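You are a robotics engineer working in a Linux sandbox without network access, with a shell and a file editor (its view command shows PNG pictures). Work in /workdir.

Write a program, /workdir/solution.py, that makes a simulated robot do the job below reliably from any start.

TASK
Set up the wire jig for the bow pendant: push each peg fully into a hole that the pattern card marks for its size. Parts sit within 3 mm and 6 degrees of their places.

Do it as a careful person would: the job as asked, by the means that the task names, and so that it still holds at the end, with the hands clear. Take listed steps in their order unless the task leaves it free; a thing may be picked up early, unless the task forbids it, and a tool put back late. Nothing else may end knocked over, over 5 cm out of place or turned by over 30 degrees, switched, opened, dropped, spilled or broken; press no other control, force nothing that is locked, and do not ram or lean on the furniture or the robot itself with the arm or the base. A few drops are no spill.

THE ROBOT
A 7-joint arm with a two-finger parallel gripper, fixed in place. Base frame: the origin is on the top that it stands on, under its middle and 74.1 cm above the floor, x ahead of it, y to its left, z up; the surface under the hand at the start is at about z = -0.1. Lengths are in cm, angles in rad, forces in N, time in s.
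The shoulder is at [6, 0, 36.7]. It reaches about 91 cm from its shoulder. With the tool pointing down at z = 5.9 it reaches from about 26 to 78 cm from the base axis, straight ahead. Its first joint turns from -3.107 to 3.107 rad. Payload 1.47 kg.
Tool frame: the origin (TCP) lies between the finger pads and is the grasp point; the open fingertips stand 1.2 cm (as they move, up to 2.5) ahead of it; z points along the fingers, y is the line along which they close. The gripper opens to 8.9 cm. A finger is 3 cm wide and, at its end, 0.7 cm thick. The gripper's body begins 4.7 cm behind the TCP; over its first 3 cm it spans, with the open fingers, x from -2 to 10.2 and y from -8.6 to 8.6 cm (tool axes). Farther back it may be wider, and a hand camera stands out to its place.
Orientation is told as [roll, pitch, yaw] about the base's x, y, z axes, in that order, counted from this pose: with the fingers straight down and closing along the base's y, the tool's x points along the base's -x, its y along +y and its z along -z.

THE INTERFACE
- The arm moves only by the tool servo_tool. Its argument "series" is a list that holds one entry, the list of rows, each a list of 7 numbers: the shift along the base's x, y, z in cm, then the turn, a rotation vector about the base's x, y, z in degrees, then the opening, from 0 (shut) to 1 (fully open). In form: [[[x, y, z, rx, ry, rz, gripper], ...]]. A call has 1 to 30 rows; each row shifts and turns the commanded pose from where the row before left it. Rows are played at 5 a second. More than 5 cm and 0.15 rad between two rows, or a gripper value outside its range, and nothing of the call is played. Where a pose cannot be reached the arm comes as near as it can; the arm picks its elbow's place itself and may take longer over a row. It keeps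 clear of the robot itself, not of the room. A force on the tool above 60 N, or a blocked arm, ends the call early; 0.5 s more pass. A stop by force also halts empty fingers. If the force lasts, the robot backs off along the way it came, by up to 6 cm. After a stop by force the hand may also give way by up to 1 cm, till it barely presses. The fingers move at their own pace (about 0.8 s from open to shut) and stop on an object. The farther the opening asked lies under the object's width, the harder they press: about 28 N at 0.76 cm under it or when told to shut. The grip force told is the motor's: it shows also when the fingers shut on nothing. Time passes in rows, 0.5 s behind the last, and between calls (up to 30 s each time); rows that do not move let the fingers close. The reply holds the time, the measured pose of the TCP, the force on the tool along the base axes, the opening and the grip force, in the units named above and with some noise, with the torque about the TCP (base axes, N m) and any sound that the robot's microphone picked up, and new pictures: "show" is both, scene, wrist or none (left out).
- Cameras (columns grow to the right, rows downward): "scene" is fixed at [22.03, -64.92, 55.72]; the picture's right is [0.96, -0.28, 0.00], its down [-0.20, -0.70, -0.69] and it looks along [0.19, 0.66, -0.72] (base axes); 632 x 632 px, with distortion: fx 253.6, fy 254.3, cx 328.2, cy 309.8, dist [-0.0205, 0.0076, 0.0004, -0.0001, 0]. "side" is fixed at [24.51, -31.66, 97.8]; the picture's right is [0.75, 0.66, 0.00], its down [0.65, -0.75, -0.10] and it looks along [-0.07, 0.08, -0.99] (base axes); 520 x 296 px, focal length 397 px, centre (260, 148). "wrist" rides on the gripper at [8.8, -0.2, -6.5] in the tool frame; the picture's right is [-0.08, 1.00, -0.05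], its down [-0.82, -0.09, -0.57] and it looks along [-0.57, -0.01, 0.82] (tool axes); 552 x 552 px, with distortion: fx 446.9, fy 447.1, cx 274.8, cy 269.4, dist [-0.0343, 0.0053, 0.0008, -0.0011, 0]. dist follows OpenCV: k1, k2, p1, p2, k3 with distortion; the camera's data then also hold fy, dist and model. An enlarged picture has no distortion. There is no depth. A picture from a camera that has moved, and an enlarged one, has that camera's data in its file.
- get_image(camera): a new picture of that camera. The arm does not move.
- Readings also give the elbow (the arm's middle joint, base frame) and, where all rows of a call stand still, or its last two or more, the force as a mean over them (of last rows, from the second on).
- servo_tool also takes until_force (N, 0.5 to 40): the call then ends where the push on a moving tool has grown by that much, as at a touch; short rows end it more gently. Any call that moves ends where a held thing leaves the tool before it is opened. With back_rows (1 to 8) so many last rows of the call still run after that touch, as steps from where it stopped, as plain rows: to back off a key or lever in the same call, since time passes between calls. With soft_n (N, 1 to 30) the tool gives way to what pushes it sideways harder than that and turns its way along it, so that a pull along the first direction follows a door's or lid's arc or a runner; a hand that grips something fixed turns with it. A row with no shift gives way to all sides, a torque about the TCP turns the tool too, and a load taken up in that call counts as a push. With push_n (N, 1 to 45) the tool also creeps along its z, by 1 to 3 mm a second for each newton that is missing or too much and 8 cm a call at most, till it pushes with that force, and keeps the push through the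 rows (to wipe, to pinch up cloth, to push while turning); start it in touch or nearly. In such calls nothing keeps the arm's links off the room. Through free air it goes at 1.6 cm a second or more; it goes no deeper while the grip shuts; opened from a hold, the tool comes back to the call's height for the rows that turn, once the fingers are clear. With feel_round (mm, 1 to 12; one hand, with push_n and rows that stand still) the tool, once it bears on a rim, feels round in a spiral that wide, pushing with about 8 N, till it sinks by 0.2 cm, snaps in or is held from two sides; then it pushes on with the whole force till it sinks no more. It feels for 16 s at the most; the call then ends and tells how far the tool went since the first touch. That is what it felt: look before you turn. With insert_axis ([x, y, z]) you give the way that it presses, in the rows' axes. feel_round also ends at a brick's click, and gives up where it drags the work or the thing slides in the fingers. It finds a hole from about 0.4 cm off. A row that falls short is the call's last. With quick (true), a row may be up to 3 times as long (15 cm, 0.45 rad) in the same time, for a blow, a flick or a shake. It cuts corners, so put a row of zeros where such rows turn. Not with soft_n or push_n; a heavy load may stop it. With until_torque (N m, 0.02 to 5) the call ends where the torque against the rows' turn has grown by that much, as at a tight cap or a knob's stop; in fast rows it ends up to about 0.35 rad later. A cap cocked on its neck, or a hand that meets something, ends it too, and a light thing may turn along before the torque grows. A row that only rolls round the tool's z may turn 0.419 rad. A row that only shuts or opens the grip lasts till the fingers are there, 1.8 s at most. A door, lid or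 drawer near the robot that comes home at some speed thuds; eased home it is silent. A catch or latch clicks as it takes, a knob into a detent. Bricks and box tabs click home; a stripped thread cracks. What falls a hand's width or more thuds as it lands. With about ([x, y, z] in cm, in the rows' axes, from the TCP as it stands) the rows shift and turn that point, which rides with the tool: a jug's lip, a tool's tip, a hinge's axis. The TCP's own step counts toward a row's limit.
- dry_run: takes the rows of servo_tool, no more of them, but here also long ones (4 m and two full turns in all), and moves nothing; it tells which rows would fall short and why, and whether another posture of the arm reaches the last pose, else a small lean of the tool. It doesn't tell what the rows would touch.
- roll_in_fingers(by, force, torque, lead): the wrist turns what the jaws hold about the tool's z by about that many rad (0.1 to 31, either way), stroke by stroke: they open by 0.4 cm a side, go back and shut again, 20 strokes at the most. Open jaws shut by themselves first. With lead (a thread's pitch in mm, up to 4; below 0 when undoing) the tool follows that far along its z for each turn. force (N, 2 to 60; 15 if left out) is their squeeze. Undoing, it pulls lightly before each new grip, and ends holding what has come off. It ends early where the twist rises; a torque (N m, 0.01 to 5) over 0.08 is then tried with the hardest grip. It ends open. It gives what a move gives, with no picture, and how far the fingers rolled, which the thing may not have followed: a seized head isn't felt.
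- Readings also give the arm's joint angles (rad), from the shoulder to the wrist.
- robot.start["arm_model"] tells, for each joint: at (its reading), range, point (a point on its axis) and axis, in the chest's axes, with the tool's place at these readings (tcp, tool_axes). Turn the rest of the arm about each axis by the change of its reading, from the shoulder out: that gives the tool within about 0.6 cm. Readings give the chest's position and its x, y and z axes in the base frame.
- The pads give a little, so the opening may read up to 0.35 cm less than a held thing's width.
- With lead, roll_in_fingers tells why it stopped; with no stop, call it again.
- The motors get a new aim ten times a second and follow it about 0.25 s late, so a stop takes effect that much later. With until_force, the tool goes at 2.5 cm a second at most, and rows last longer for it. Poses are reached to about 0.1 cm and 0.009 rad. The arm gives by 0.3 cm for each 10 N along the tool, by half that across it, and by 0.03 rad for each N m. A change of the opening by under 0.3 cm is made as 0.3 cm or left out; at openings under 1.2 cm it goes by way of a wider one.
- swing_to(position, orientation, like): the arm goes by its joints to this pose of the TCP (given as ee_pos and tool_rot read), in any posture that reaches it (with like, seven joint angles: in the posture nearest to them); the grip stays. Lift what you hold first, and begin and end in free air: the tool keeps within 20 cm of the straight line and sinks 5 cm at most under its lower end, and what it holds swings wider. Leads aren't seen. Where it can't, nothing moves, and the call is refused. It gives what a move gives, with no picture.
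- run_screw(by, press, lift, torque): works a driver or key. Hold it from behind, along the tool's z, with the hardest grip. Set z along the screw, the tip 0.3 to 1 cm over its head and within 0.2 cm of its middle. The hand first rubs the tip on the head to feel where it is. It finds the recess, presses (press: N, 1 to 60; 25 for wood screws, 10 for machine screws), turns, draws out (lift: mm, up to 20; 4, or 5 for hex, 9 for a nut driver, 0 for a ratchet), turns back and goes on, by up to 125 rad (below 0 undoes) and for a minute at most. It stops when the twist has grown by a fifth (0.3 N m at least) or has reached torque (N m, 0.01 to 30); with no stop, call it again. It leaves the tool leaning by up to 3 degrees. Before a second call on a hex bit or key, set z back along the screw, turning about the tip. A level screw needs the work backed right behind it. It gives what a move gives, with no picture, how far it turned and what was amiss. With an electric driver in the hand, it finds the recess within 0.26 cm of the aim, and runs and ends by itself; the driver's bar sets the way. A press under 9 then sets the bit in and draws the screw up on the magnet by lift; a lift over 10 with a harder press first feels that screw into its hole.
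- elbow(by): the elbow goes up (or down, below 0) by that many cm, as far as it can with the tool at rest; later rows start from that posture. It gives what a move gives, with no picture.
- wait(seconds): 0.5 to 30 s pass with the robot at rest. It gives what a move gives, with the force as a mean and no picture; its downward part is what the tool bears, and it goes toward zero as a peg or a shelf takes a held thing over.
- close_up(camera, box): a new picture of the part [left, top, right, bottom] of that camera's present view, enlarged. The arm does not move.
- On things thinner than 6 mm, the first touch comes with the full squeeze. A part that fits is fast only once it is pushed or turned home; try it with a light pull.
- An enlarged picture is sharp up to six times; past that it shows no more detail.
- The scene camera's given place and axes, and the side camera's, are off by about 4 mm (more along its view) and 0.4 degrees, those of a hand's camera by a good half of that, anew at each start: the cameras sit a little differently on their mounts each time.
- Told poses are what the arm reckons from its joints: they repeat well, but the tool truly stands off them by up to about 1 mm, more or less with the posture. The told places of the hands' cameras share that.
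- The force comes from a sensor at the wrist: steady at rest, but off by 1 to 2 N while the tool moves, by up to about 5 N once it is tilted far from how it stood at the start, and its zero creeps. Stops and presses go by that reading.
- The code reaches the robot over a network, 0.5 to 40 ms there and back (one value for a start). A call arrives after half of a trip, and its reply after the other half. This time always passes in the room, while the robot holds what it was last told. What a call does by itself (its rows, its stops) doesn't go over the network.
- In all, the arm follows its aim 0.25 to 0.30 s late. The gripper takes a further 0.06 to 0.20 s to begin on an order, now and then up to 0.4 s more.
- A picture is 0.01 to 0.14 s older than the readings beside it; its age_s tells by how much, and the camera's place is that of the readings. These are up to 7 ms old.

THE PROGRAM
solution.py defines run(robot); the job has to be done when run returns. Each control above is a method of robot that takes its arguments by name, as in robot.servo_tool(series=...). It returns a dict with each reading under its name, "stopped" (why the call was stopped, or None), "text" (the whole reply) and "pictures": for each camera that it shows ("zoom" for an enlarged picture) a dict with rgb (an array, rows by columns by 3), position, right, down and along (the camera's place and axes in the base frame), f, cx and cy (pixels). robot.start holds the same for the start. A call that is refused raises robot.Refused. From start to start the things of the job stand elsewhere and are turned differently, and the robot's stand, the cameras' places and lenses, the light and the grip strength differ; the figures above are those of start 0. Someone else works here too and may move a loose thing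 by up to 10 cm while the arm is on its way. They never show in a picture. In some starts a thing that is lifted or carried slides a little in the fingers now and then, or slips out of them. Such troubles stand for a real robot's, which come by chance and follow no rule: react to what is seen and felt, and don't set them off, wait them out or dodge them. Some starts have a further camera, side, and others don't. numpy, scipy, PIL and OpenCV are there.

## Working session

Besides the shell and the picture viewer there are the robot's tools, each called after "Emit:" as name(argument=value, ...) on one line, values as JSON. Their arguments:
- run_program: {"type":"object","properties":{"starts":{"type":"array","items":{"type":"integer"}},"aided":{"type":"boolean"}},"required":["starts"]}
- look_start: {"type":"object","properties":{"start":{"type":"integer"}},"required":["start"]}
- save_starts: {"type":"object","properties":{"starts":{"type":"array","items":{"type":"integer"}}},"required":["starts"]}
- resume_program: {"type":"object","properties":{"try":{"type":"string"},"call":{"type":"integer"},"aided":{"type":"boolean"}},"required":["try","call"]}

Start 0 reads:
clock: 0.0
ee_pos: [50.06, -18.57, 28.49]
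tool_rot: [0.0, 0.0, 0.0]
wrist_force: [0.0, 0.0, 0.0]
torque: [0.0, 0.0, 0.0]
gripper_width: 8.87
gripper_force: 0.0
joint angles: [-0.229, 0.073, -0.173, 2.08, 0.014, 0.99, 2.731]
elbow: [12.91, -2.5, 65.49]
chest position: [-0.0, -0.02, 36.7]
chest axes: [[1.0, 0.0003, 0.0], [-0.0003, 1.0, 0.0], [0.0, 0.0, 1.0]]
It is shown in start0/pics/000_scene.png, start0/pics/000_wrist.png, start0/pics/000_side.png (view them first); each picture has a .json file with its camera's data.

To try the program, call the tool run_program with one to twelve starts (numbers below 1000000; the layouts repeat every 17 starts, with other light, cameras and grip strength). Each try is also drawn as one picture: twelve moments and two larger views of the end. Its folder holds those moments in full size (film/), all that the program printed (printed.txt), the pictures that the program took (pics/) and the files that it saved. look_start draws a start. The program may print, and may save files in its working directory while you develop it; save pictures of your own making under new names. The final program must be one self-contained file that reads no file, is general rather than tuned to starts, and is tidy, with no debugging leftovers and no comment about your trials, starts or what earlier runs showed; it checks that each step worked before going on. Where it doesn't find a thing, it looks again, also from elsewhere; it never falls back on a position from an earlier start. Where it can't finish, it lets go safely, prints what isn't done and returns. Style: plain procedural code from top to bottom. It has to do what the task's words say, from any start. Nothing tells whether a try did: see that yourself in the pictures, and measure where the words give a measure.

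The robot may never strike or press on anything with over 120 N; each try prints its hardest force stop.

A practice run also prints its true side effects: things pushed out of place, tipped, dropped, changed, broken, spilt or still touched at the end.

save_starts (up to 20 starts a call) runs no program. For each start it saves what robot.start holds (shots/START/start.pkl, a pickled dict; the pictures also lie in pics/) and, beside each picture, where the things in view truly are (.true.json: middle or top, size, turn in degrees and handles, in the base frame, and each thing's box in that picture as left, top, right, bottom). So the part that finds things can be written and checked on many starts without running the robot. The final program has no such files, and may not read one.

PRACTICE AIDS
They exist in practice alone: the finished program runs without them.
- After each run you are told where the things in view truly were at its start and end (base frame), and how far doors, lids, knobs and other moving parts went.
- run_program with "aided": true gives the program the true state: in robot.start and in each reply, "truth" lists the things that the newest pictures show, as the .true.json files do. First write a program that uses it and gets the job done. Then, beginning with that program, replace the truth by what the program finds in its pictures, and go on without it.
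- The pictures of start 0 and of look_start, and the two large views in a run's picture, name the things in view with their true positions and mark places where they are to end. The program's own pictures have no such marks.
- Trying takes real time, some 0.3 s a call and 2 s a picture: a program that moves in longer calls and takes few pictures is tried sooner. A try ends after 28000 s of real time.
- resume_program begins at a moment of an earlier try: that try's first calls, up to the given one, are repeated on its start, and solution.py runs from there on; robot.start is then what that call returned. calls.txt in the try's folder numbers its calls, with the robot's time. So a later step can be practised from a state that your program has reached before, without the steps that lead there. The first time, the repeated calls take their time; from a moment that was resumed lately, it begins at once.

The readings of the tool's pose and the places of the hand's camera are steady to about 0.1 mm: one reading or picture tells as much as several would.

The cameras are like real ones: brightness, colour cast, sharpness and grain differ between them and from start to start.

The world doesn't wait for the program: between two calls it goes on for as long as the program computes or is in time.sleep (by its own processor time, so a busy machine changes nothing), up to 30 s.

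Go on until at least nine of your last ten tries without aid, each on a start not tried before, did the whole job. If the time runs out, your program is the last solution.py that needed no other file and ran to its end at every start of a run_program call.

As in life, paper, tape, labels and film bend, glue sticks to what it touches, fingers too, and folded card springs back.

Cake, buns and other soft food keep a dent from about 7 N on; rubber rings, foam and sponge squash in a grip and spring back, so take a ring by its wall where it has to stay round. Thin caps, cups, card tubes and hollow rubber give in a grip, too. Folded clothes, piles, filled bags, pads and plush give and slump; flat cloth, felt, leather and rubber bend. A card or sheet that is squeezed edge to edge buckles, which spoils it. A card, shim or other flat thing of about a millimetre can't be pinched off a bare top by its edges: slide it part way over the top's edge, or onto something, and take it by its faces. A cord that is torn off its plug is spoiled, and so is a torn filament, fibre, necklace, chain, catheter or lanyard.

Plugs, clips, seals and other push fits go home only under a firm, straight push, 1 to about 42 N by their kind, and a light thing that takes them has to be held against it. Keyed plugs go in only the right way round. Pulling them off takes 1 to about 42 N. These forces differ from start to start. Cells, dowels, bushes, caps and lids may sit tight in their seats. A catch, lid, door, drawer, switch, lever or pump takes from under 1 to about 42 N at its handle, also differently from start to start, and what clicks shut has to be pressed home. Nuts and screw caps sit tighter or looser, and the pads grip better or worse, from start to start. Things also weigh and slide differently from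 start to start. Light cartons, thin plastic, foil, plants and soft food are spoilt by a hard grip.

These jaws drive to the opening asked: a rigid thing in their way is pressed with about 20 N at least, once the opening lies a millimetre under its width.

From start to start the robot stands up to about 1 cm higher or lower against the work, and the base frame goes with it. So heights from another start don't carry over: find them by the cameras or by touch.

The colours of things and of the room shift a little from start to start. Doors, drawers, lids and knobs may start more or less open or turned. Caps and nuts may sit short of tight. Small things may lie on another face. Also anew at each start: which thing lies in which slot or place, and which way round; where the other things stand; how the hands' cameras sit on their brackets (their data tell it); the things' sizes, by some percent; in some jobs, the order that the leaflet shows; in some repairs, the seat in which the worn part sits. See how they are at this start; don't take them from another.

```bash
cd /workdir; ls -laR . | head -50; for f in start0/pics/*.json; do echo $f; cat $f; echo; done; nproc; free -g; python3 -c "import cv2, scipy, numpy; print(cv2.__version__, scipy.__version__, numpy.__version__)"
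```

```text
.:
total 16
drwxr-xr-x  4 agent agent 4096 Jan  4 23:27 .
drwxr-xr-x 22 root  root  4096 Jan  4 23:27 ..
drwxr-xr-x  2 agent agent 4096 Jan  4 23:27 pics
drwxr-xr-x  3 agent agent 4096 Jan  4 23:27 start0

./pics:
total 8
drwxr-xr-x 2 agent agent 4096 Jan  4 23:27 .
drwxr-xr-x 4 agent agent 4096 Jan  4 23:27 ..

./start0:
total 12
drwxr-xr-x 3 agent agent 4096 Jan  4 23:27 .
drwxr-xr-x 4 agent agent 4096 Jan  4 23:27 ..
drwxr-xr-x 2 agent agent 4096 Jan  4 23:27 pics

./start0/pics:
total 1164
drwxr-xr-x 2 agent agent   4096 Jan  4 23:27 .
drwxr-xr-x 3 agent agent   4096 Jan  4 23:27 ..
-rw-r--r-- 1 agent agent    275 Jan  1  1970 000_scene.json
-rw-r--r-- 1 agent agent 542940 Jan  1  1970 000_scene.png
-rw-r--r-- 1 agent agent    194 Jan  1  1970 000_side.json
-rw-r--r-- 1 agent agent 263554 Jan  1  1970 000_side.png
-rw-r--r-- 1 agent agent    273 Jan  1  1970 000_wrist.json
-rw-r--r-- 1 agent agent 356934 Jan  1  1970 000_wrist.png
start0/pics/000_scene.json
{"position": [22.03, -64.92, 55.72], "right": [0.9604, -0.2786, 0.0], "down": [-0.2017, -0.6953, -0.6899], "along": [0.1922, 0.6626, -0.7239], "f": 253.6, "cx": 328.2, "cy": 309.8, "fy": 254.3, "dist": [-0.0205, 0.0076, 0.0004, -0.0001, 0], "model": "radial", "age_s": 0.087}
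start0/pics/000_side.json
{"position": [24.51, -31.66, 97.8], "right": [0.7528, 0.6583, 0.0], "down": [0.6547, -0.7486, -0.1047], "along": [-0.0689, 0.0788, -0.9945], "f": 397.2, "cx": 260.0, "cy": 148.0, "age_s": 0.114}
start0/pics/000_wrist.json
{"position": [41.24, -18.86, 34.9], "right": [0.0841, 0.9954, 0.0471], "down": [0.8159, -0.0959, 0.5702], "along": [0.572, -0.0094, -0.8202], "f": 446.9, "cx": 274.8, "cy": 269.4, "fy": 447.1, "dist": [-0.0343, 0.0053, 0.0008, -0.0011, 0], "model": "radial", "age_s": 0.09}
2
               total        used        free      shared  buff/cache   available
Mem:               3           0           3           0           0           3
Swap:              0           0           0
4.12.0 1.16.1 2.3.5
```

View /workdir/start0/pics/000_scene.png

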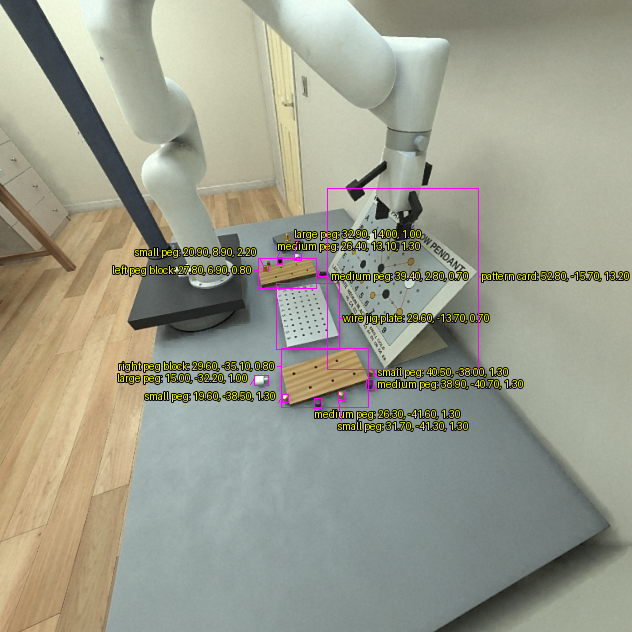

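View /workdir/start0/pics/000_wrist.png

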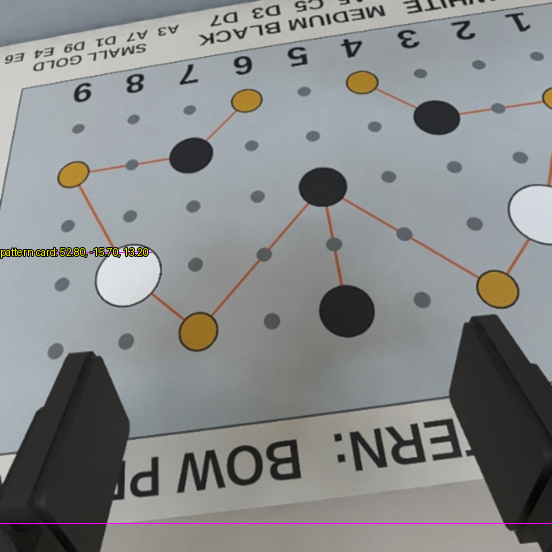

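View /workdir/start0/pics/000_side.png

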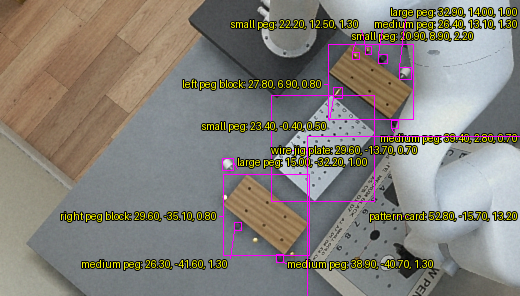

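Emit:
save_starts(starts=[0,1,2,3,4,5,6,7,8,9,10,11,12,13,14,15,16])

```text
shots/0: start.pkl, pics/000_scene.true.json, pics/000_wrist.true.json, pics/000_side.true.json
shots/1: start.pkl, pics/000_scene.true.json, pics/000_wrist.true.json, pics/000_side.true.json
shots/2: start.pkl, pics/000_scene.true.json, pics/000_wrist.true.json, pics/000_side.true.json
shots/3: start.pkl, pics/000_scene.true.json, pics/000_wrist.true.json, pics/000_side.true.json
shots/4: start.pkl, pics/000_scene.true.json, pics/000_wrist.true.json, pics/000_side.true.json
shots/5: start.pkl, pics/000_scene.true.json, pics/000_wrist.true.json, pics/000_side.true.json
shots/6: start.pkl, pics/000_scene.true.json, pics/000_wrist.true.json, pics/000_side.true.json
shots/7: start.pkl, pics/000_scene.true.json, pics/000_wrist.true.json, pics/000_side.true.json
shots/8: start.pkl, pics/000_scene.true.json, pics/000_wrist.true.json, pics/000_side.true.json
shots/9: start.pkl, pics/000_scene.true.json, pics/000_wrist.true.json, pics/000_side.true.json
shots/10: start.pkl, pics/000_scene.true.json, pics/000_wrist.true.json, pics/000_side.true.json
shots/11: start.pkl, pics/000_scene.true.json, pics/000_wrist.true.json, pics/000_side.true.json
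shots/12: start.pkl, pics/000_scene.true.json, pics/000_wrist.true.json, pics/000_side.true.json
shots/13: start.pkl, pics/000_scene.true.json, pics/000_wrist.true.json, pics/000_side.true.json
shots/14: start.pkl, pics/000_scene.true.json, pics/000_wrist.true.json, pics/000_side.true.json
shots/15: start.pkl, pics/000_scene.true.json, pics/000_wrist.true.json, pics/000_side.true.json
shots/16: start.pkl, pics/000_scene.true.json, pics/000_wrist.true.json, pics/000_side.true.json
```

```bash
cd /workdir; ls -R shots/0; for f in shots/0/pics/*.true.json; do echo $f; cat $f; echo; done; python3 -c "
import pickle
s=pickle.load(open('shots/0/start.pkl','rb'))
for k,v in s.items():
    if k!='pictures': print(k,v)
for k,v in s['pictures'].items():
    print(k,{a:(b if a!='rgb' else b.shape) for a,b in v.items()})
"
```

```text
shots/0:
pics
start.pkl

shots/0/pics:
000_scene.json
000_scene.png
000_scene.true.json
000_side.json
000_side.png
000_side.true.json
000_wrist.json
000_wrist.png
000_wrist.true.json
shots/0/pics/000_scene.true.json
{"time_s": 0.0, "things": [{"name": "wire jig plate", "centre": [29.6, -13.7, 0.7], "size": [22.4, 14.0, 1.6], "yaw": -91.0, "tilt": 0, "foot_top_z": [-0.1, 1.5], "box": [276, 283, 339, 349]}, {"name": "small peg", "centre": [20.9, 8.9, 2.2], "size": [1.2, 1.2, 2.8], "yaw": -37.0, "tilt": 0, "foot_top_z": [0.8, 3.6], "box": [263, 265, 268, 271]}, {"name": "medium peg", "centre": [26.4, 13.1, 1.3], "size": [1.6, 1.6, 2.8], "yaw": -143.0, "tilt": 0, "foot_top_z": [-0.1, 2.8], "box": [277, 257, 282, 264]}, {"name": "small peg", "centre": [22.2, 12.5, 1.3], "size": [1.2, 1.2, 2.8], "yaw": 127.0, "tilt": 0, "foot_top_z": [-0.1, 2.8]}, {"name": "large peg", "centre": [32.9, 14.0, 1.0], "size": [2.1, 2.1, 2.8], "yaw": 4.0, "tilt": 91, "foot_top_z":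 [-0.5, 2.4], "box": [294, 253, 301, 260]}, {"name": "small peg", "centre": [23.4, -0.4, 0.5], "size": [1.2, 1.2, 2.8], "yaw": 3.0, "tilt": 90, "foot_top_z": [-0.3, 1.3]}, {"name": "medium peg", "centre": [39.4, 2.8, 0.7], "size": [1.6, 1.6, 2.8], "yaw": 91.0, "tilt": 90, "foot_top_z": [-0.4, 1.8], "box": [318, 271, 327, 276]}, {"name": "medium peg", "centre": [26.3, -41.6, 1.3], "size": [1.6, 1.6, 2.8], "yaw": -121.0, "tilt": 0, "foot_top_z": [-0.1, 2.8], "box": [314, 398, 321, 408]}, {"name": "small peg", "centre": [31.7, -41.3, 1.3], "size": [1.2, 1.2, 2.8], "yaw": -38.0, "tilt": 0, "foot_top_z": [-0.1, 2.8], "box": [338, 391, 344, 400]}, {"name": "large peg", "centre": [15.0, -32.2, 1.0], "size": [2.1, 2.1, 2.8], "yaw": -102.0, "tilt": 91, "foot_top_z": [-0.3, 2.2], "box": [254, 375, 268, 385]}, {"name": "small peg", "centre": [19.6, -38.5, 1.3], "size": [1.2, 1.2, 2.8], "yaw": -76.0, "tilt": 0, "foot_top_z": [-0.1, 2.8], "box": [282, 394, 288, 402]}, {"name": "medium peg", "centre": [38.9, -40.7, 1.3], "size": [1.6, 1.6, 2.8], "yaw": 35.0, "tilt": 0, "foot_top_z": [-0.1, 2.8], "box": [366, 379, 373, 389]}, {"name": "small peg", "centre": [40.5, -38.0, 1.3], "size": [1.2, 1.2, 2.8], "yaw": -110.0, "tilt": 0, "foot_top_z": [-0.1, 2.8], "box": [368, 369, 374, 377]}, {"name": "pattern card", "centre": [52.8, -15.7, 13.2], "size": [42.0, 19.3, 26.5], "yaw": -86.0, "tilt": 0, "foot_top_z": [-0.1, 26.5], "box": [327, 188, 478, 369]}, {"name": "right peg block", "centre": [29.6, -35.1, 0.8], "size": [9.4, 18.9, 1.8], "yaw": -88.0, "tilt": 0, "foot_top_z": [-0.1, 1.7], "box": [281, 348, 368, 407]}, {"name": "left peg block", "centre": [27.8, 6.9, 0.8], "size": [9.4, 18.9, 1.8], "yaw": -88.0, "tilt": 0, "foot_top_z": [-0.1, 1.7], "box": [258, 258, 316, 288]}]}
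shots/0/pics/000_side.true.json
{"time_s": 0.0, "things": [{"name": "wire jig plate", "centre": [29.6, -13.7, 0.7], "size": [22.4, 14.0, 1.6], "yaw": -91.0, "tilt": 0, "foot_top_z": [-0.1, 1.5], "box": [271, 95, 374, 201]}, {"name": "small peg", "centre": [20.9, 8.9, 2.2], "size": [1.2, 1.2, 2.8], "yaw": -37.0, "tilt": 0, "foot_top_z": [0.8, 3.6], "box": [352, 52, 359, 59]}, {"name": "medium peg", "centre": [26.4, 13.1, 1.3], "size": [1.6, 1.6, 2.8], "yaw": -143.0, "tilt": 0, "foot_top_z": [-0.1, 2.8], "box": [378, 54, 387, 63]}, {"name": "small peg", "centre": [22.2, 12.5, 1.3], "size": [1.2, 1.2, 2.8], "yaw": 127.0, "tilt": 0, "foot_top_z": [-0.1, 2.8], "box": [365, 46, 371, 54]}, {"name": "large peg", "centre": [32.9, 14.0, 1.0], "size": [2.1, 2.1, 2.8], "yaw": 4.0, "tilt": 91, "foot_top_z": [-0.5, 2.4], "box": [399, 67, 411, 79]}, {"name": "small peg", "centre": [23.4, -0.4, 0.5], "size": [1.2, 1.2, 2.8], "yaw": 3.0, "tilt": 90, "foot_top_z": [-0.3, 1.3], "box": [333, 87, 342, 98]}, {"name": "medium peg", "centre": [39.4, 2.8, 0.7], "size": [1.6, 1.6, 2.8], "yaw": 91.0, "tilt": 90, "foot_top_z": [-0.4, 1.8], "box": [391, 120, 398, 128]}, {"name": "medium peg", "centre": [26.3, -41.6, 1.3], "size": [1.6, 1.6, 2.8], "yaw": -121.0, "tilt": 0, "foot_top_z": [-0.1, 2.8], "box": [234, 222, 241, 230]}, {"name": "small peg", "centre": [31.7, -41.3, 1.3], "size": [1.2, 1.2, 2.8], "yaw": -38.0, "tilt": 0, "foot_top_z": [-0.1, 2.8]}, {"name": "large peg", "centre": [15.0, -32.2, 1.0], "size": [2.1, 2.1, 2.8], "yaw": -102.0, "tilt": 91, "foot_top_z": [-0.3, 2.2], "box": [222, 158, 233, 170]}, {"name": "small peg", "centre": [19.6, -38.5, 1.3], "size": [1.2, 1.2, 2.8], "yaw": -76.0, "tilt": 0, "foot_top_z": [-0.1, 2.8]}, {"name": "medium peg", "centre": [38.9, -40.7, 1.3], "size":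 [1.6, 1.6, 2.8], "yaw": 35.0, "tilt": 0, "foot_top_z": [-0.1, 2.8], "box": [276, 254, 283, 262]}, {"name": "small peg", "centre": [40.5, -38.0, 1.3], "size": [1.2, 1.2, 2.8], "yaw": -110.0, "tilt": 0, "foot_top_z": [-0.1, 2.8]}, {"name": "pattern card", "centre": [52.8, -15.7, 13.2], "size": [42.0, 19.3, 26.5], "yaw": -86.0, "tilt": 0, "foot_top_z": [-0.1, 26.5], "box": [307, 136, 520, 296]}, {"name": "right peg block", "centre": [29.6, -35.1, 0.8], "size": [9.4, 18.9, 1.8], "yaw": -88.0, "tilt": 0, "foot_top_z": [-0.1, 1.7], "box": [223, 174, 309, 255]}, {"name": "left peg block", "centre": [27.8, 6.9, 0.8], "size": [9.4, 18.9, 1.8], "yaw": -88.0, "tilt": 0, "foot_top_z": [-0.1, 1.7], "box": [328, 44, 413, 119]}]}
shots/0/pics/000_wrist.true.json
{"time_s": 0.0, "things": [{"name": "wire jig plate", "centre": [29.6, -13.7, 0.7], "size": [22.4, 14.0, 1.6], "yaw": -91.0, "tilt": 0, "foot_top_z": [-0.1, 1.5]}, {"name": "small peg", "centre": [20.9, 8.9, 2.2], "size": [1.2, 1.2, 2.8], "yaw": -37.0, "tilt": 0, "foot_top_z": [0.8, 3.6]}, {"name": "medium peg", "centre": [26.4, 13.1, 1.3], "size": [1.6, 1.6, 2.8], "yaw": -143.0, "tilt": 0, "foot_top_z": [-0.1, 2.8]}, {"name": "small peg", "centre": [22.2, 12.5, 1.3], "size": [1.2, 1.2, 2.8], "yaw": 127.0, "tilt": 0, "foot_top_z": [-0.1, 2.8]}, {"name": "large peg", "centre": [32.9, 14.0, 1.0], "size": [2.1, 2.1, 2.8], "yaw": 4.0, "tilt": 91, "foot_top_z": [-0.5, 2.4]}, {"name": "small peg", "centre": [23.4, -0.4, 0.5], "size": [1.2, 1.2, 2.8], "yaw": 3.0, "tilt": 90, "foot_top_z": [-0.3, 1.3]}, {"name": "medium peg", "centre": [39.4, 2.8, 0.7], "size": [1.6, 1.6, 2.8], "yaw": 91.0, "tilt": 90, "foot_top_z": [-0.4, 1.8]}, {"name": "medium peg", "centre": [26.3, -41.6, 1.3], "size": [1.6, 1.6, 2.8], "yaw": -121.0, "tilt": 0, "foot_top_z":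 [-0.1, 2.8]}, {"name": "small peg", "centre": [31.7, -41.3, 1.3], "size": [1.2, 1.2, 2.8], "yaw": -38.0, "tilt": 0, "foot_top_z": [-0.1, 2.8]}, {"name": "large peg", "centre": [15.0, -32.2, 1.0], "size": [2.1, 2.1, 2.8], "yaw": -102.0, "tilt": 91, "foot_top_z": [-0.3, 2.2]}, {"name": "small peg", "centre": [19.6, -38.5, 1.3], "size": [1.2, 1.2, 2.8], "yaw": -76.0, "tilt": 0, "foot_top_z": [-0.1, 2.8]}, {"name": "medium peg", "centre": [38.9, -40.7, 1.3], "size": [1.6, 1.6, 2.8], "yaw": 35.0, "tilt": 0, "foot_top_z": [-0.1, 2.8]}, {"name": "small peg", "centre": [40.5, -38.0, 1.3], "size": [1.2, 1.2, 2.8], "yaw": -110.0, "tilt": 0, "foot_top_z": [-0.1, 2.8]}, {"name": "pattern card", "centre": [52.8, -15.7, 13.2], "size": [42.0, 19.3, 26.5], "yaw": -86.0, "tilt": 0, "foot_top_z": [-0.1, 26.5], "box": [-10, -14, 558, 523]}, {"name": "right peg block", "centre": [29.6, -35.1, 0.8], "size": [9.4, 18.9, 1.8], "yaw": -88.0, "tilt": 0, "foot_top_z": [-0.1, 1.7]}, {"name": "left peg block", "centre": [27.8, 6.9, 0.8], "size": [9.4, 18.9, 1.8], "yaw": -88.0, "tilt": 0, "foot_top_z": [-0.1, 1.7]}]}
stopped None
text clock: 0.0
ee_pos: [50.06, -18.57, 28.49]
tool_rot: [0.0, 0.0, 0.0]
wrist_force: [0.0, 0.0, 0.0]
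torque: [0.0, 0.0, 0.0]
gripper_width: 8.87
gripper_force: 0.0
joint angles: [-0.229, 0.073, -0.173, 2.08, 0.014, 0.99, 2.731]
elbow: [12.91, -2.5, 65.49]
chest position: [-0.0, -0.02, 36.7]
chest axes: [[1.0, 0.0003, 0.0], [-0.0003, 1.0, 0.0], [0.0, 0.0, 1.0]]
clock 0.0
ee_pos [50.06, -18.57, 28.49]
tool_rot [0.0, 0.0, 0.0]
wrist_force [0.0, 0.0, 0.0]
torque [0.0, 0.0, 0.0]
gripper_width 8.87
gripper_force 0.0
joint angles [-0.229, 0.073, -0.173, 2.08, 0.014, 0.99, 2.731]
elbow [12.91, -2.5, 65.49]
chest position [-0.0, -0.02, 36.7]
chest axes [[1.0, 0.0003, 0.0], [-0.0003, 1.0, 0.0], [0.0, 0.0, 1.0]]
arm_model {'at': [-0.22916, 0.07348, -0.17296, 2.08061, 0.01449, 0.9889, 2.73196], 'range': [[-3.05433, 3.05433], [-2.02458, 2.05949], [-3.05433, 3.05433], [-0.05236, 3.15905], [-3.05433, 3.05433], [-1.65806, 3.10669], [-3.05433, 3.05433]], 'point': [[6.0, 0.0, 0.0], [6.0, 0.0, 0.0], [8.09, -0.49, 29.22], [12.91, -2.54, 28.84], [43.1, -15.53, 16.48], [43.1, -15.53, 16.48], [50.07, -18.57, 6.78]], 'axis': [[0.0, 0.0, 1.0], [0.2272, 0.9739, 0.0], [0.0715, -0.0167, 0.9973], [0.3909, 0.9203, -0.0126], [0.766, -0.3329, -0.5499], [0.3982, 0.9173, -0.0006], [-0.0005, -0.0004, -1.0]], 'slides': [False, False, False, False, False, False, False], 'tcp': [50.06, -18.57, -8.2], 'tool_axes': [[-1.0, 0.0, 0.0005], [0.0, 1.0, -0.0004], [-0.0005, -0.0004, -1.0]]}
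scene {'position': array([ 22.03, -64.92,  55.72]), 'right': array([ 0.9604, -0.2786,  0.    ]), 'down': array([-0.2017, -0.6953, -0.6899]), 'along': array([ 0.1922,  0.6626, -0.7239]), 'f': 253.6, 'cx': 328.2, 'cy': 309.8, 'fy': 254.3, 'dist': array([-0.0205,  0.0076,  0.0004, -0.0001,  0.    ]), 'model': 'radial', 'age_s': 0.087, 'rgb': (632, 632, 3)}
wrist {'position': array([ 41.24, -18.86,  34.9 ]), 'right': array([0.0841, 0.9954, 0.0471]), 'down': array([ 0.8159, -0.0959,  0.5702]), 'along': array([ 0.572 , -0.0094, -0.8202]), 'f': 446.9, 'cx': 274.8, 'cy': 269.4, 'fy': 447.1, 'dist': array([-0.0343,  0.0053,  0.0008, -0.0011,  0.    ]), 'model': 'radial', 'age_s': 0.09, 'rgb': (552, 552, 3)}
side {'position': array([ 24.51, -31.66,  97.8 ]), 'right': array([0.7528, 0.6583, 0.    ]), 'down': array([ 0.6547, -0.7486, -0.1047]), 'along': array([-0.0689,  0.0788, -0.9945]), 'f': 397.2, 'cx': 260.0, 'cy': 148.0, 'age_s': 0.114, 'rgb': (296, 520, 3)}
```

```bash
cd /workdir; cat > dump.py <<'E'
import pickle,json,sys
for i in map(int,sys.argv[1:]):
    s=pickle.load(open(f'shots/{i}/start.pkl','rb'))
    print('==',i,s['ee_pos'],s['tool_rot'],s['joint angles'],{k:(v['rgb'].shape[:2],v['f'],v['position'].tolist()) for k,v in s['pictures'].items()})
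    t=json.load(open(f'shots/{i}/pics/000_scene.true.json'))
    for th in t['things']:
        print('  ',th['name'][:12].ljust(12),th['centre'],th['size'],th['yaw'],th['tilt'],th['foot_top_z'], {k:v for k,v in th.items() if k not in('name','centre','size','yaw','tilt','foot_top_z','box')} or '')
E
python3 dump.py 1 2 3 4 5 6
python3 -c "
import pickle,cv2,numpy as np
for cam in ['scene','wrist']:
  ims=[cv2.resize(pickle.load(open(f'shots/{i}/start.pkl','rb'))['pictures'][cam]['rgb'],(500,500)) for i in range(1,13)]
  cv2.imwrite(f'm_{cam}.png',np.vstack([np.hstack(ims[r*4:r*4+4]) for r in range(3)])[:,:,::-1])
"
```

```text
== 1 [38.16, -19.36, 31.3] [0.0, 0.0, 0.002] [-1.047, -0.339, 0.468, 2.388, 0.173, 1.065, 2.452] {'scene': ((632, 632), 327.7, [5.04, -49.88, 55.23]), 'wrist': ((552, 552), 398.2, [28.85, -20.03, 37.95]), 'side': ((296, 520), 302.6, [55.84, -8.31, 101.03])}
   wire jig pla [54.6, 20.5, 0.1] [23.3, 14.6, 1.6] 3.0 0 [-0.7, 0.9] 
   medium peg   [40.5, 26.4, 0.1] [1.6, 1.6, 2.9] -93.0 90 [-1.0, 1.2] 
   small peg    [27.8, 25.3, 0.8] [1.2, 1.2, 2.9] 1.0 0 [-0.7, 2.2] 
   large peg    [27.0, 17.2, 0.8] [2.2, 2.2, 2.9] 178.0 0 [-0.7, 2.2] 
   small peg    [39.8, 22.8, 0.8] [1.2, 1.2, 2.9] 94.0 0 [-0.7, 2.2] 
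   medium peg   [40.0, 19.6, 0.8] [1.6, 1.6, 2.9] 3.0 0 [-0.7, 2.2] 
   medium peg   [68.6, 11.3, 0.8] [1.6, 1.6, 2.9] -146.0 0 [-0.7, 2.2] 
   small peg    [81.4, 28.7, 0.8] [1.2, 1.2, 2.9] -53.0 0 [-0.7, 2.2] 
   large peg    [76.2, 6.2, 0.8] [2.2, 2.2, 2.9] -34.0 0 [-0.7, 2.2] 
   small peg    [81.6, 19.6, 0.8] [1.2, 1.2, 2.9] 93.0 0 [-0.7, 2.2] 
   medium peg   [70.5, 6.7, 0.8] [1.6, 1.6, 2.9] 15.0 0 [-0.7, 2.2] 
   small peg    [69.3, 17.7, 0.8] [1.2, 1.2, 2.9] 34.0 0 [-0.7, 2.2] 
== 2 [14.61, -43.74, 33.81] [0.002, 0.0, 0.004] [-1.415, -0.084, 0.038, 2.101, 0.003, 1.124, 1.759] {'scene': ((632, 632), 305.8, [39.99, -64.93, 71.66]), 'wrist': ((552, 552), 350.2, [5.78, -43.35, 40.56]), 'side': ((296, 520), 355.3, [31.91, -39.43, 95.67])}
   wire jig pla [27.9, -21.8, 0.7] [23.0, 14.4, 1.6] -90.0 0 [-0.1, 1.5] 
   small peg    [27.5, 8.2, 0.5] [1.2, 1.2, 2.9] -171.0 90 [-0.2, 1.1] 
   medium peg   [29.4, -8.1, 0.7] [1.6, 1.6, 2.9] 4.0 90 [-0.4, 1.7] 
   small peg    [36.7, -3.7, 1.3] [1.2, 1.2, 2.9] -88.0 0 [-0.1, 2.8] 
   large peg    [21.7, -6.7, 1.5] [2.2, 2.2, 2.9] 179.0 118 [-0.3, 3.2] 
   small peg    [25.3, 6.5, 1.3] [1.2, 1.2, 2.9] -158.0 0 [-0.1, 2.8] 
   medium peg   [31.8, -2.1, 2.2] [1.6, 1.6, 2.9] -83.0 0 [0.8, 3.7] 
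   medium peg   [19.0, -48.0, 1.3] [1.6, 1.6, 2.9] -96.0 0 [-0.1, 2.8] 
   small peg    [15.2, -38.7, 0.5] [1.2, 1.2, 2.9] 91.0 90 [-0.4, 1.3] 
   large peg    [32.8, -47.5, 1.3] [2.2, 2.2, 2.9] 23.0 0 [-0.1, 2.8] 
   small peg    [40.3, -45.4, 1.3] [1.2, 1.2, 2.9] -143.0 0 [-0.1, 2.8] 
   medium peg   [23.6, -35.7, 0.7] [1.6, 1.6, 2.9] 177.0 90 [-0.5, 1.8] 
   small peg    [39.8, -37.8, 1.3] [1.2, 1.2, 2.9] 134.0 0 [-0.1, 2.8] 
   right peg bl [28.8, -41.6, 0.8] [9.6, 19.4, 1.8] -86.0 0 [-0.1, 1.7] 
== 3 [19.82, -36.79, 33.15] [0.0, 0.002, -0.002] [-1.307, -0.257, 0.091, 2.295, 0.024, 1.103, 1.911] {'scene': ((632, 632), 280.3, [40.03, 49.91, 55.12]), 'wrist': ((552, 552), 400.7, [10.78, -37.06, 40.02]), 'side': ((296, 520), 406.6, [41.53, -17.82, 101.99])}
   wire jig pla [31.5, -14.8, 0.1] [22.7, 14.2, 1.6] -92.0 0 [-0.7, 0.9] 
   small peg    [24.3, 8.4, 1.6] [1.2, 1.2, 2.9] 107.0 0 [0.2, 3.0] 
   medium peg   [26.1, -1.0, 0.1] [1.6, 1.6, 2.9] -3.0 90 [-0.8, 1.0] 
   small peg    [26.5, 12.1, -0.1] [1.2, 1.2, 2.9] 11.0 90 [-0.9, 0.7] 
   large peg    [42.2, 5.9, 0.7] [2.2, 2.2, 2.9] 18.0 0 [-0.7, 2.2] 
   small peg    [35.2, 12.2, 0.7] [1.2, 1.2, 2.9] 59.0 0 [-0.7, 2.2] 
   medium peg   [34.1, -1.5, 0.1] [1.6, 1.6, 2.9] 179.0 90 [-1.0, 1.1] 
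   medium peg   [41.0, -31.7, 0.7] [1.6, 1.6, 2.9] -103.0 0 [-0.7, 2.2] 
   small peg    [22.3, -30.3, 0.7] [1.2, 1.2, 2.9] -86.0 0 [-0.7, 2.2] 
   large peg    [20.1, -40.2, 0.7] [2.2, 2.2, 2.9] -127.0 0 [-0.7, 2.2] 
   small peg    [40.3, -37.1, 0.7] [1.2, 1.2, 2.9] -119.0 0 [-0.7, 2.2] 
   medium peg   [23.4, -60.7, 0.7] [1.6, 1.6, 2.9] -71.0 0 [-0.7, 2.2] 
   small peg    [38.9, -40.5, 0.7] [1.2, 1.2, 2.9] 41.0 0 [-0.7, 2.2] 
   right peg bl [29.8, -36.2, 0.2] [9.5, 19.1, 1.8] -2.0 0 [-0.7, 1.1] 
== 4 [45.29, -14.29, 27.17] [0.0, 0.0, 0.002] [-0.859, -0.117, 0.499, 2.321, 0.07, 0.925, 2.737] {'scene': ((632, 632), 291.6, [5.02, -49.95, 71.57]), 'wrist': ((552, 552), 395.7, [36.26, -14.64, 33.85]), 'side': ((296, 520), 365.7, [1.1, -35.79, 93.81])}
   wire jig pla [24.8, -30.0, 0.6] [21.6, 13.5, 1.5] -88.0 0 [-0.1, 1.4] 
   small peg    [31.1, -14.3, 1.2] [1.1, 1.1, 2.7] 77.0 0 [-0.1, 2.6] 
   medium peg   [24.3, -5.4, 2.1] [1.5, 1.5, 2.7] -52.0 0 [0.7, 3.4] 
   small peg    [34.5, -1.5, 1.2] [1.1, 1.1, 2.7] 127.0 0 [-0.1, 2.6] 
   large peg    [21.6, -9.9, 2.1] [2.1, 2.1, 2.7] -174.0 0 [0.7, 3.4] 
   small peg    [21.6, -13.9, 1.2] [1.1, 1.1, 2.7] -175.0 0 [-0.1, 2.6] 
   medium peg   [36.0, -9.2, 1.2] [1.5, 1.5, 2.7] -20.0 0 [-0.1, 2.6] 
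   medium peg   [22.2, -43.5, 1.2] [1.5, 1.5, 2.7] 159.0 0 [-0.1, 2.6] 
   small peg    [32.8, -56.2, 1.2] [1.1, 1.1, 2.7] -61.0 0 [-0.1, 2.6] 
   large peg    [28.3, -43.3, 0.9] [2.1, 2.1, 2.7] 1.0 91 [-0.3, 2.1] 
   small peg    [18.6, -44.5, 1.2] [1.1, 1.1, 2.7] 124.0 0 [-0.1, 2.6] 
   medium peg   [14.0, -54.1, 1.2] [1.5, 1.5, 2.7] -16.0 0 [-0.1, 2.6] 
   small peg    [22.9, -55.8, 1.2] [1.1, 1.1, 2.7] 153.0 0 [-0.1, 2.6] 
   pattern card [50.3, -38.2, 13.1] [42.0, 19.3, 26.5] -87.0 0 [-0.1, 26.4] 
   left peg blo [25.6, -7.7, 0.7] [9.0, 18.2, 1.7] -90.0 0 [-0.1, 1.5] 
   brooch back  [33.0, 8.4, 3.6] [3.4, 3.4, 3.2] -127.0 0 [2.0, 5.2] 
== 5 [45.16, 10.01, 34.4] [0.0, 0.0, 0.0] [1.667, -0.73, -1.138, 2.185, -0.667, 1.368, -2.332] {'scene': ((632, 632), 285.9, [22.14, -64.66, 55.19]), 'wrist': ((552, 552), 386.7, [36.34, 9.78, 40.91]), 'side': ((296, 520), 406.6, [46.3, 2.71, 96.25])}
   wire jig pla [48.6, 30.5, 0.1] [21.4, 13.4, 1.5] 176.0 0 [-0.6, 0.9] 
   small peg    [20.4, 26.5, 0.7] [1.1, 1.1, 2.7] 115.0 0 [-0.6, 2.1] 
   medium peg   [36.7, 34.6, 0.7] [1.5, 1.5, 2.7] 130.0 180 [-0.6, 2.1] 
   small peg    [24.6, 33.8, 1.6] [1.1, 1.1, 2.7] -37.0 0 [0.2, 2.9] 
   large peg    [34.3, 38.8, 0.4] [2.0, 2.0, 2.7] -87.0 91 [-0.8, 1.6] 
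   small peg    [33.1, 29.8, 0.7] [1.1, 1.1, 2.7] -53.0 0 [-0.6, 2.1] 
   medium peg   [27.9, 39.9, 0.7] [1.5, 1.5, 2.7] -52.0 0 [-0.6, 2.1] 
   medium peg   [75.0, 20.2, 0.1] [1.5, 1.5, 2.7] -87.0 90 [-0.7, 1.0] 
   small peg    [62.0, 23.6, 0.7] [1.1, 1.1, 2.7] -129.0 0 [-0.6, 2.1] 
   large peg    [74.4, 24.2, 0.7] [2.0, 2.0, 2.7] 40.0 0 [-0.6, 2.1] 
   small peg    [63.8, 16.4, -0.1] [1.1, 1.1, 2.7] 177.0 90 [-0.7, 0.6] 
   medium peg   [62.9, 39.4, 0.7] [1.5, 1.5, 2.7] 95.0 0 [-0.6, 2.1] 
   small peg    [63.2, 27.6, 0.7] [1.1, 1.1, 2.7] -125.0 0 [-0.6, 2.1] 
   left peg blo [26.6, 29.8, 0.2] [8.9, 18.0, 1.7] -3.0 0 [-0.6, 1.1] 
== 6 [21.16, 45.84, 34.03] [0.0, 0.0, 0.0] [1.129, 0.037, 0.126, 1.96, -0.005, 1.145, -1.885] {'scene': ((632, 632), 316.0, [5.07, -64.91, 55.38]), 'wrist': ((552, 552), 363.5, [11.99, 45.85, 40.48]), 'side': ((296, 520), 389.4, [66.83, -28.97, 133.43])}
   wire jig pla [53.1, 21.9, 0.3] [22.1, 13.8, 1.5] -1.0 0 [-0.4, 1.1] 
   small peg    [29.0, 15.3, 1.8] [1.2, 1.2, 2.8] 142.0 0 [0.4, 3.2] 
   medium peg   [25.9, 32.4, 1.0] [1.5, 1.5, 2.8] 79.0 0 [-0.4, 2.3] 
   small peg    [25.5, 26.7, 1.0] [1.2, 1.2, 2.8] 108.0 0 [-0.4, 2.3] 
   large peg    [34.3, 33.2, 0.6] [2.1, 2.1, 2.8] 177.0 91 [-0.6, 1.8] 
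   small peg    [34.1, 23.1, 1.8] [1.2, 1.2, 2.8] -47.0 0 [0.4, 3.2] 
   medium peg   [24.9, 13.5, 1.0] [1.5, 1.5, 2.8] -163.0 0 [-0.4, 2.3] 
   medium peg   [66.8, 25.9, 1.0] [1.5, 1.5, 2.8] 175.0 0 [-0.4, 2.3] 
   small peg    [74.7, 32.1, 1.0] [1.2, 1.2, 2.8] 115.0 0 [-0.4, 2.3] 
   large peg    [66.6, 10.7, 1.0] [2.1, 2.1, 2.8] 157.0 0 [-0.4, 2.3] 
   medium peg   [79.8, 26.0, 1.0] [1.5, 1.5, 2.8] -102.0 0 [-0.4, 2.3] 
   small peg    [70.7, 32.8, 1.0] [1.2, 1.2, 2.8] -13.0 0 [-0.4, 2.3] 
   brooch back  [13.6, 30.3, 3.2] [3.3, 3.3, 3.1] 55.0 0 [1.6, 4.8] 
   steel bench  [13.6, 30.3, 1.0] [9.3, 9.3, 2.8] 55.0 0 [-0.4, 2.4] 
   left peg blo [31.7, 21.9, 0.4] [9.2, 18.6, 1.7] -3.0 0 [-0.4, 1.3] 
```

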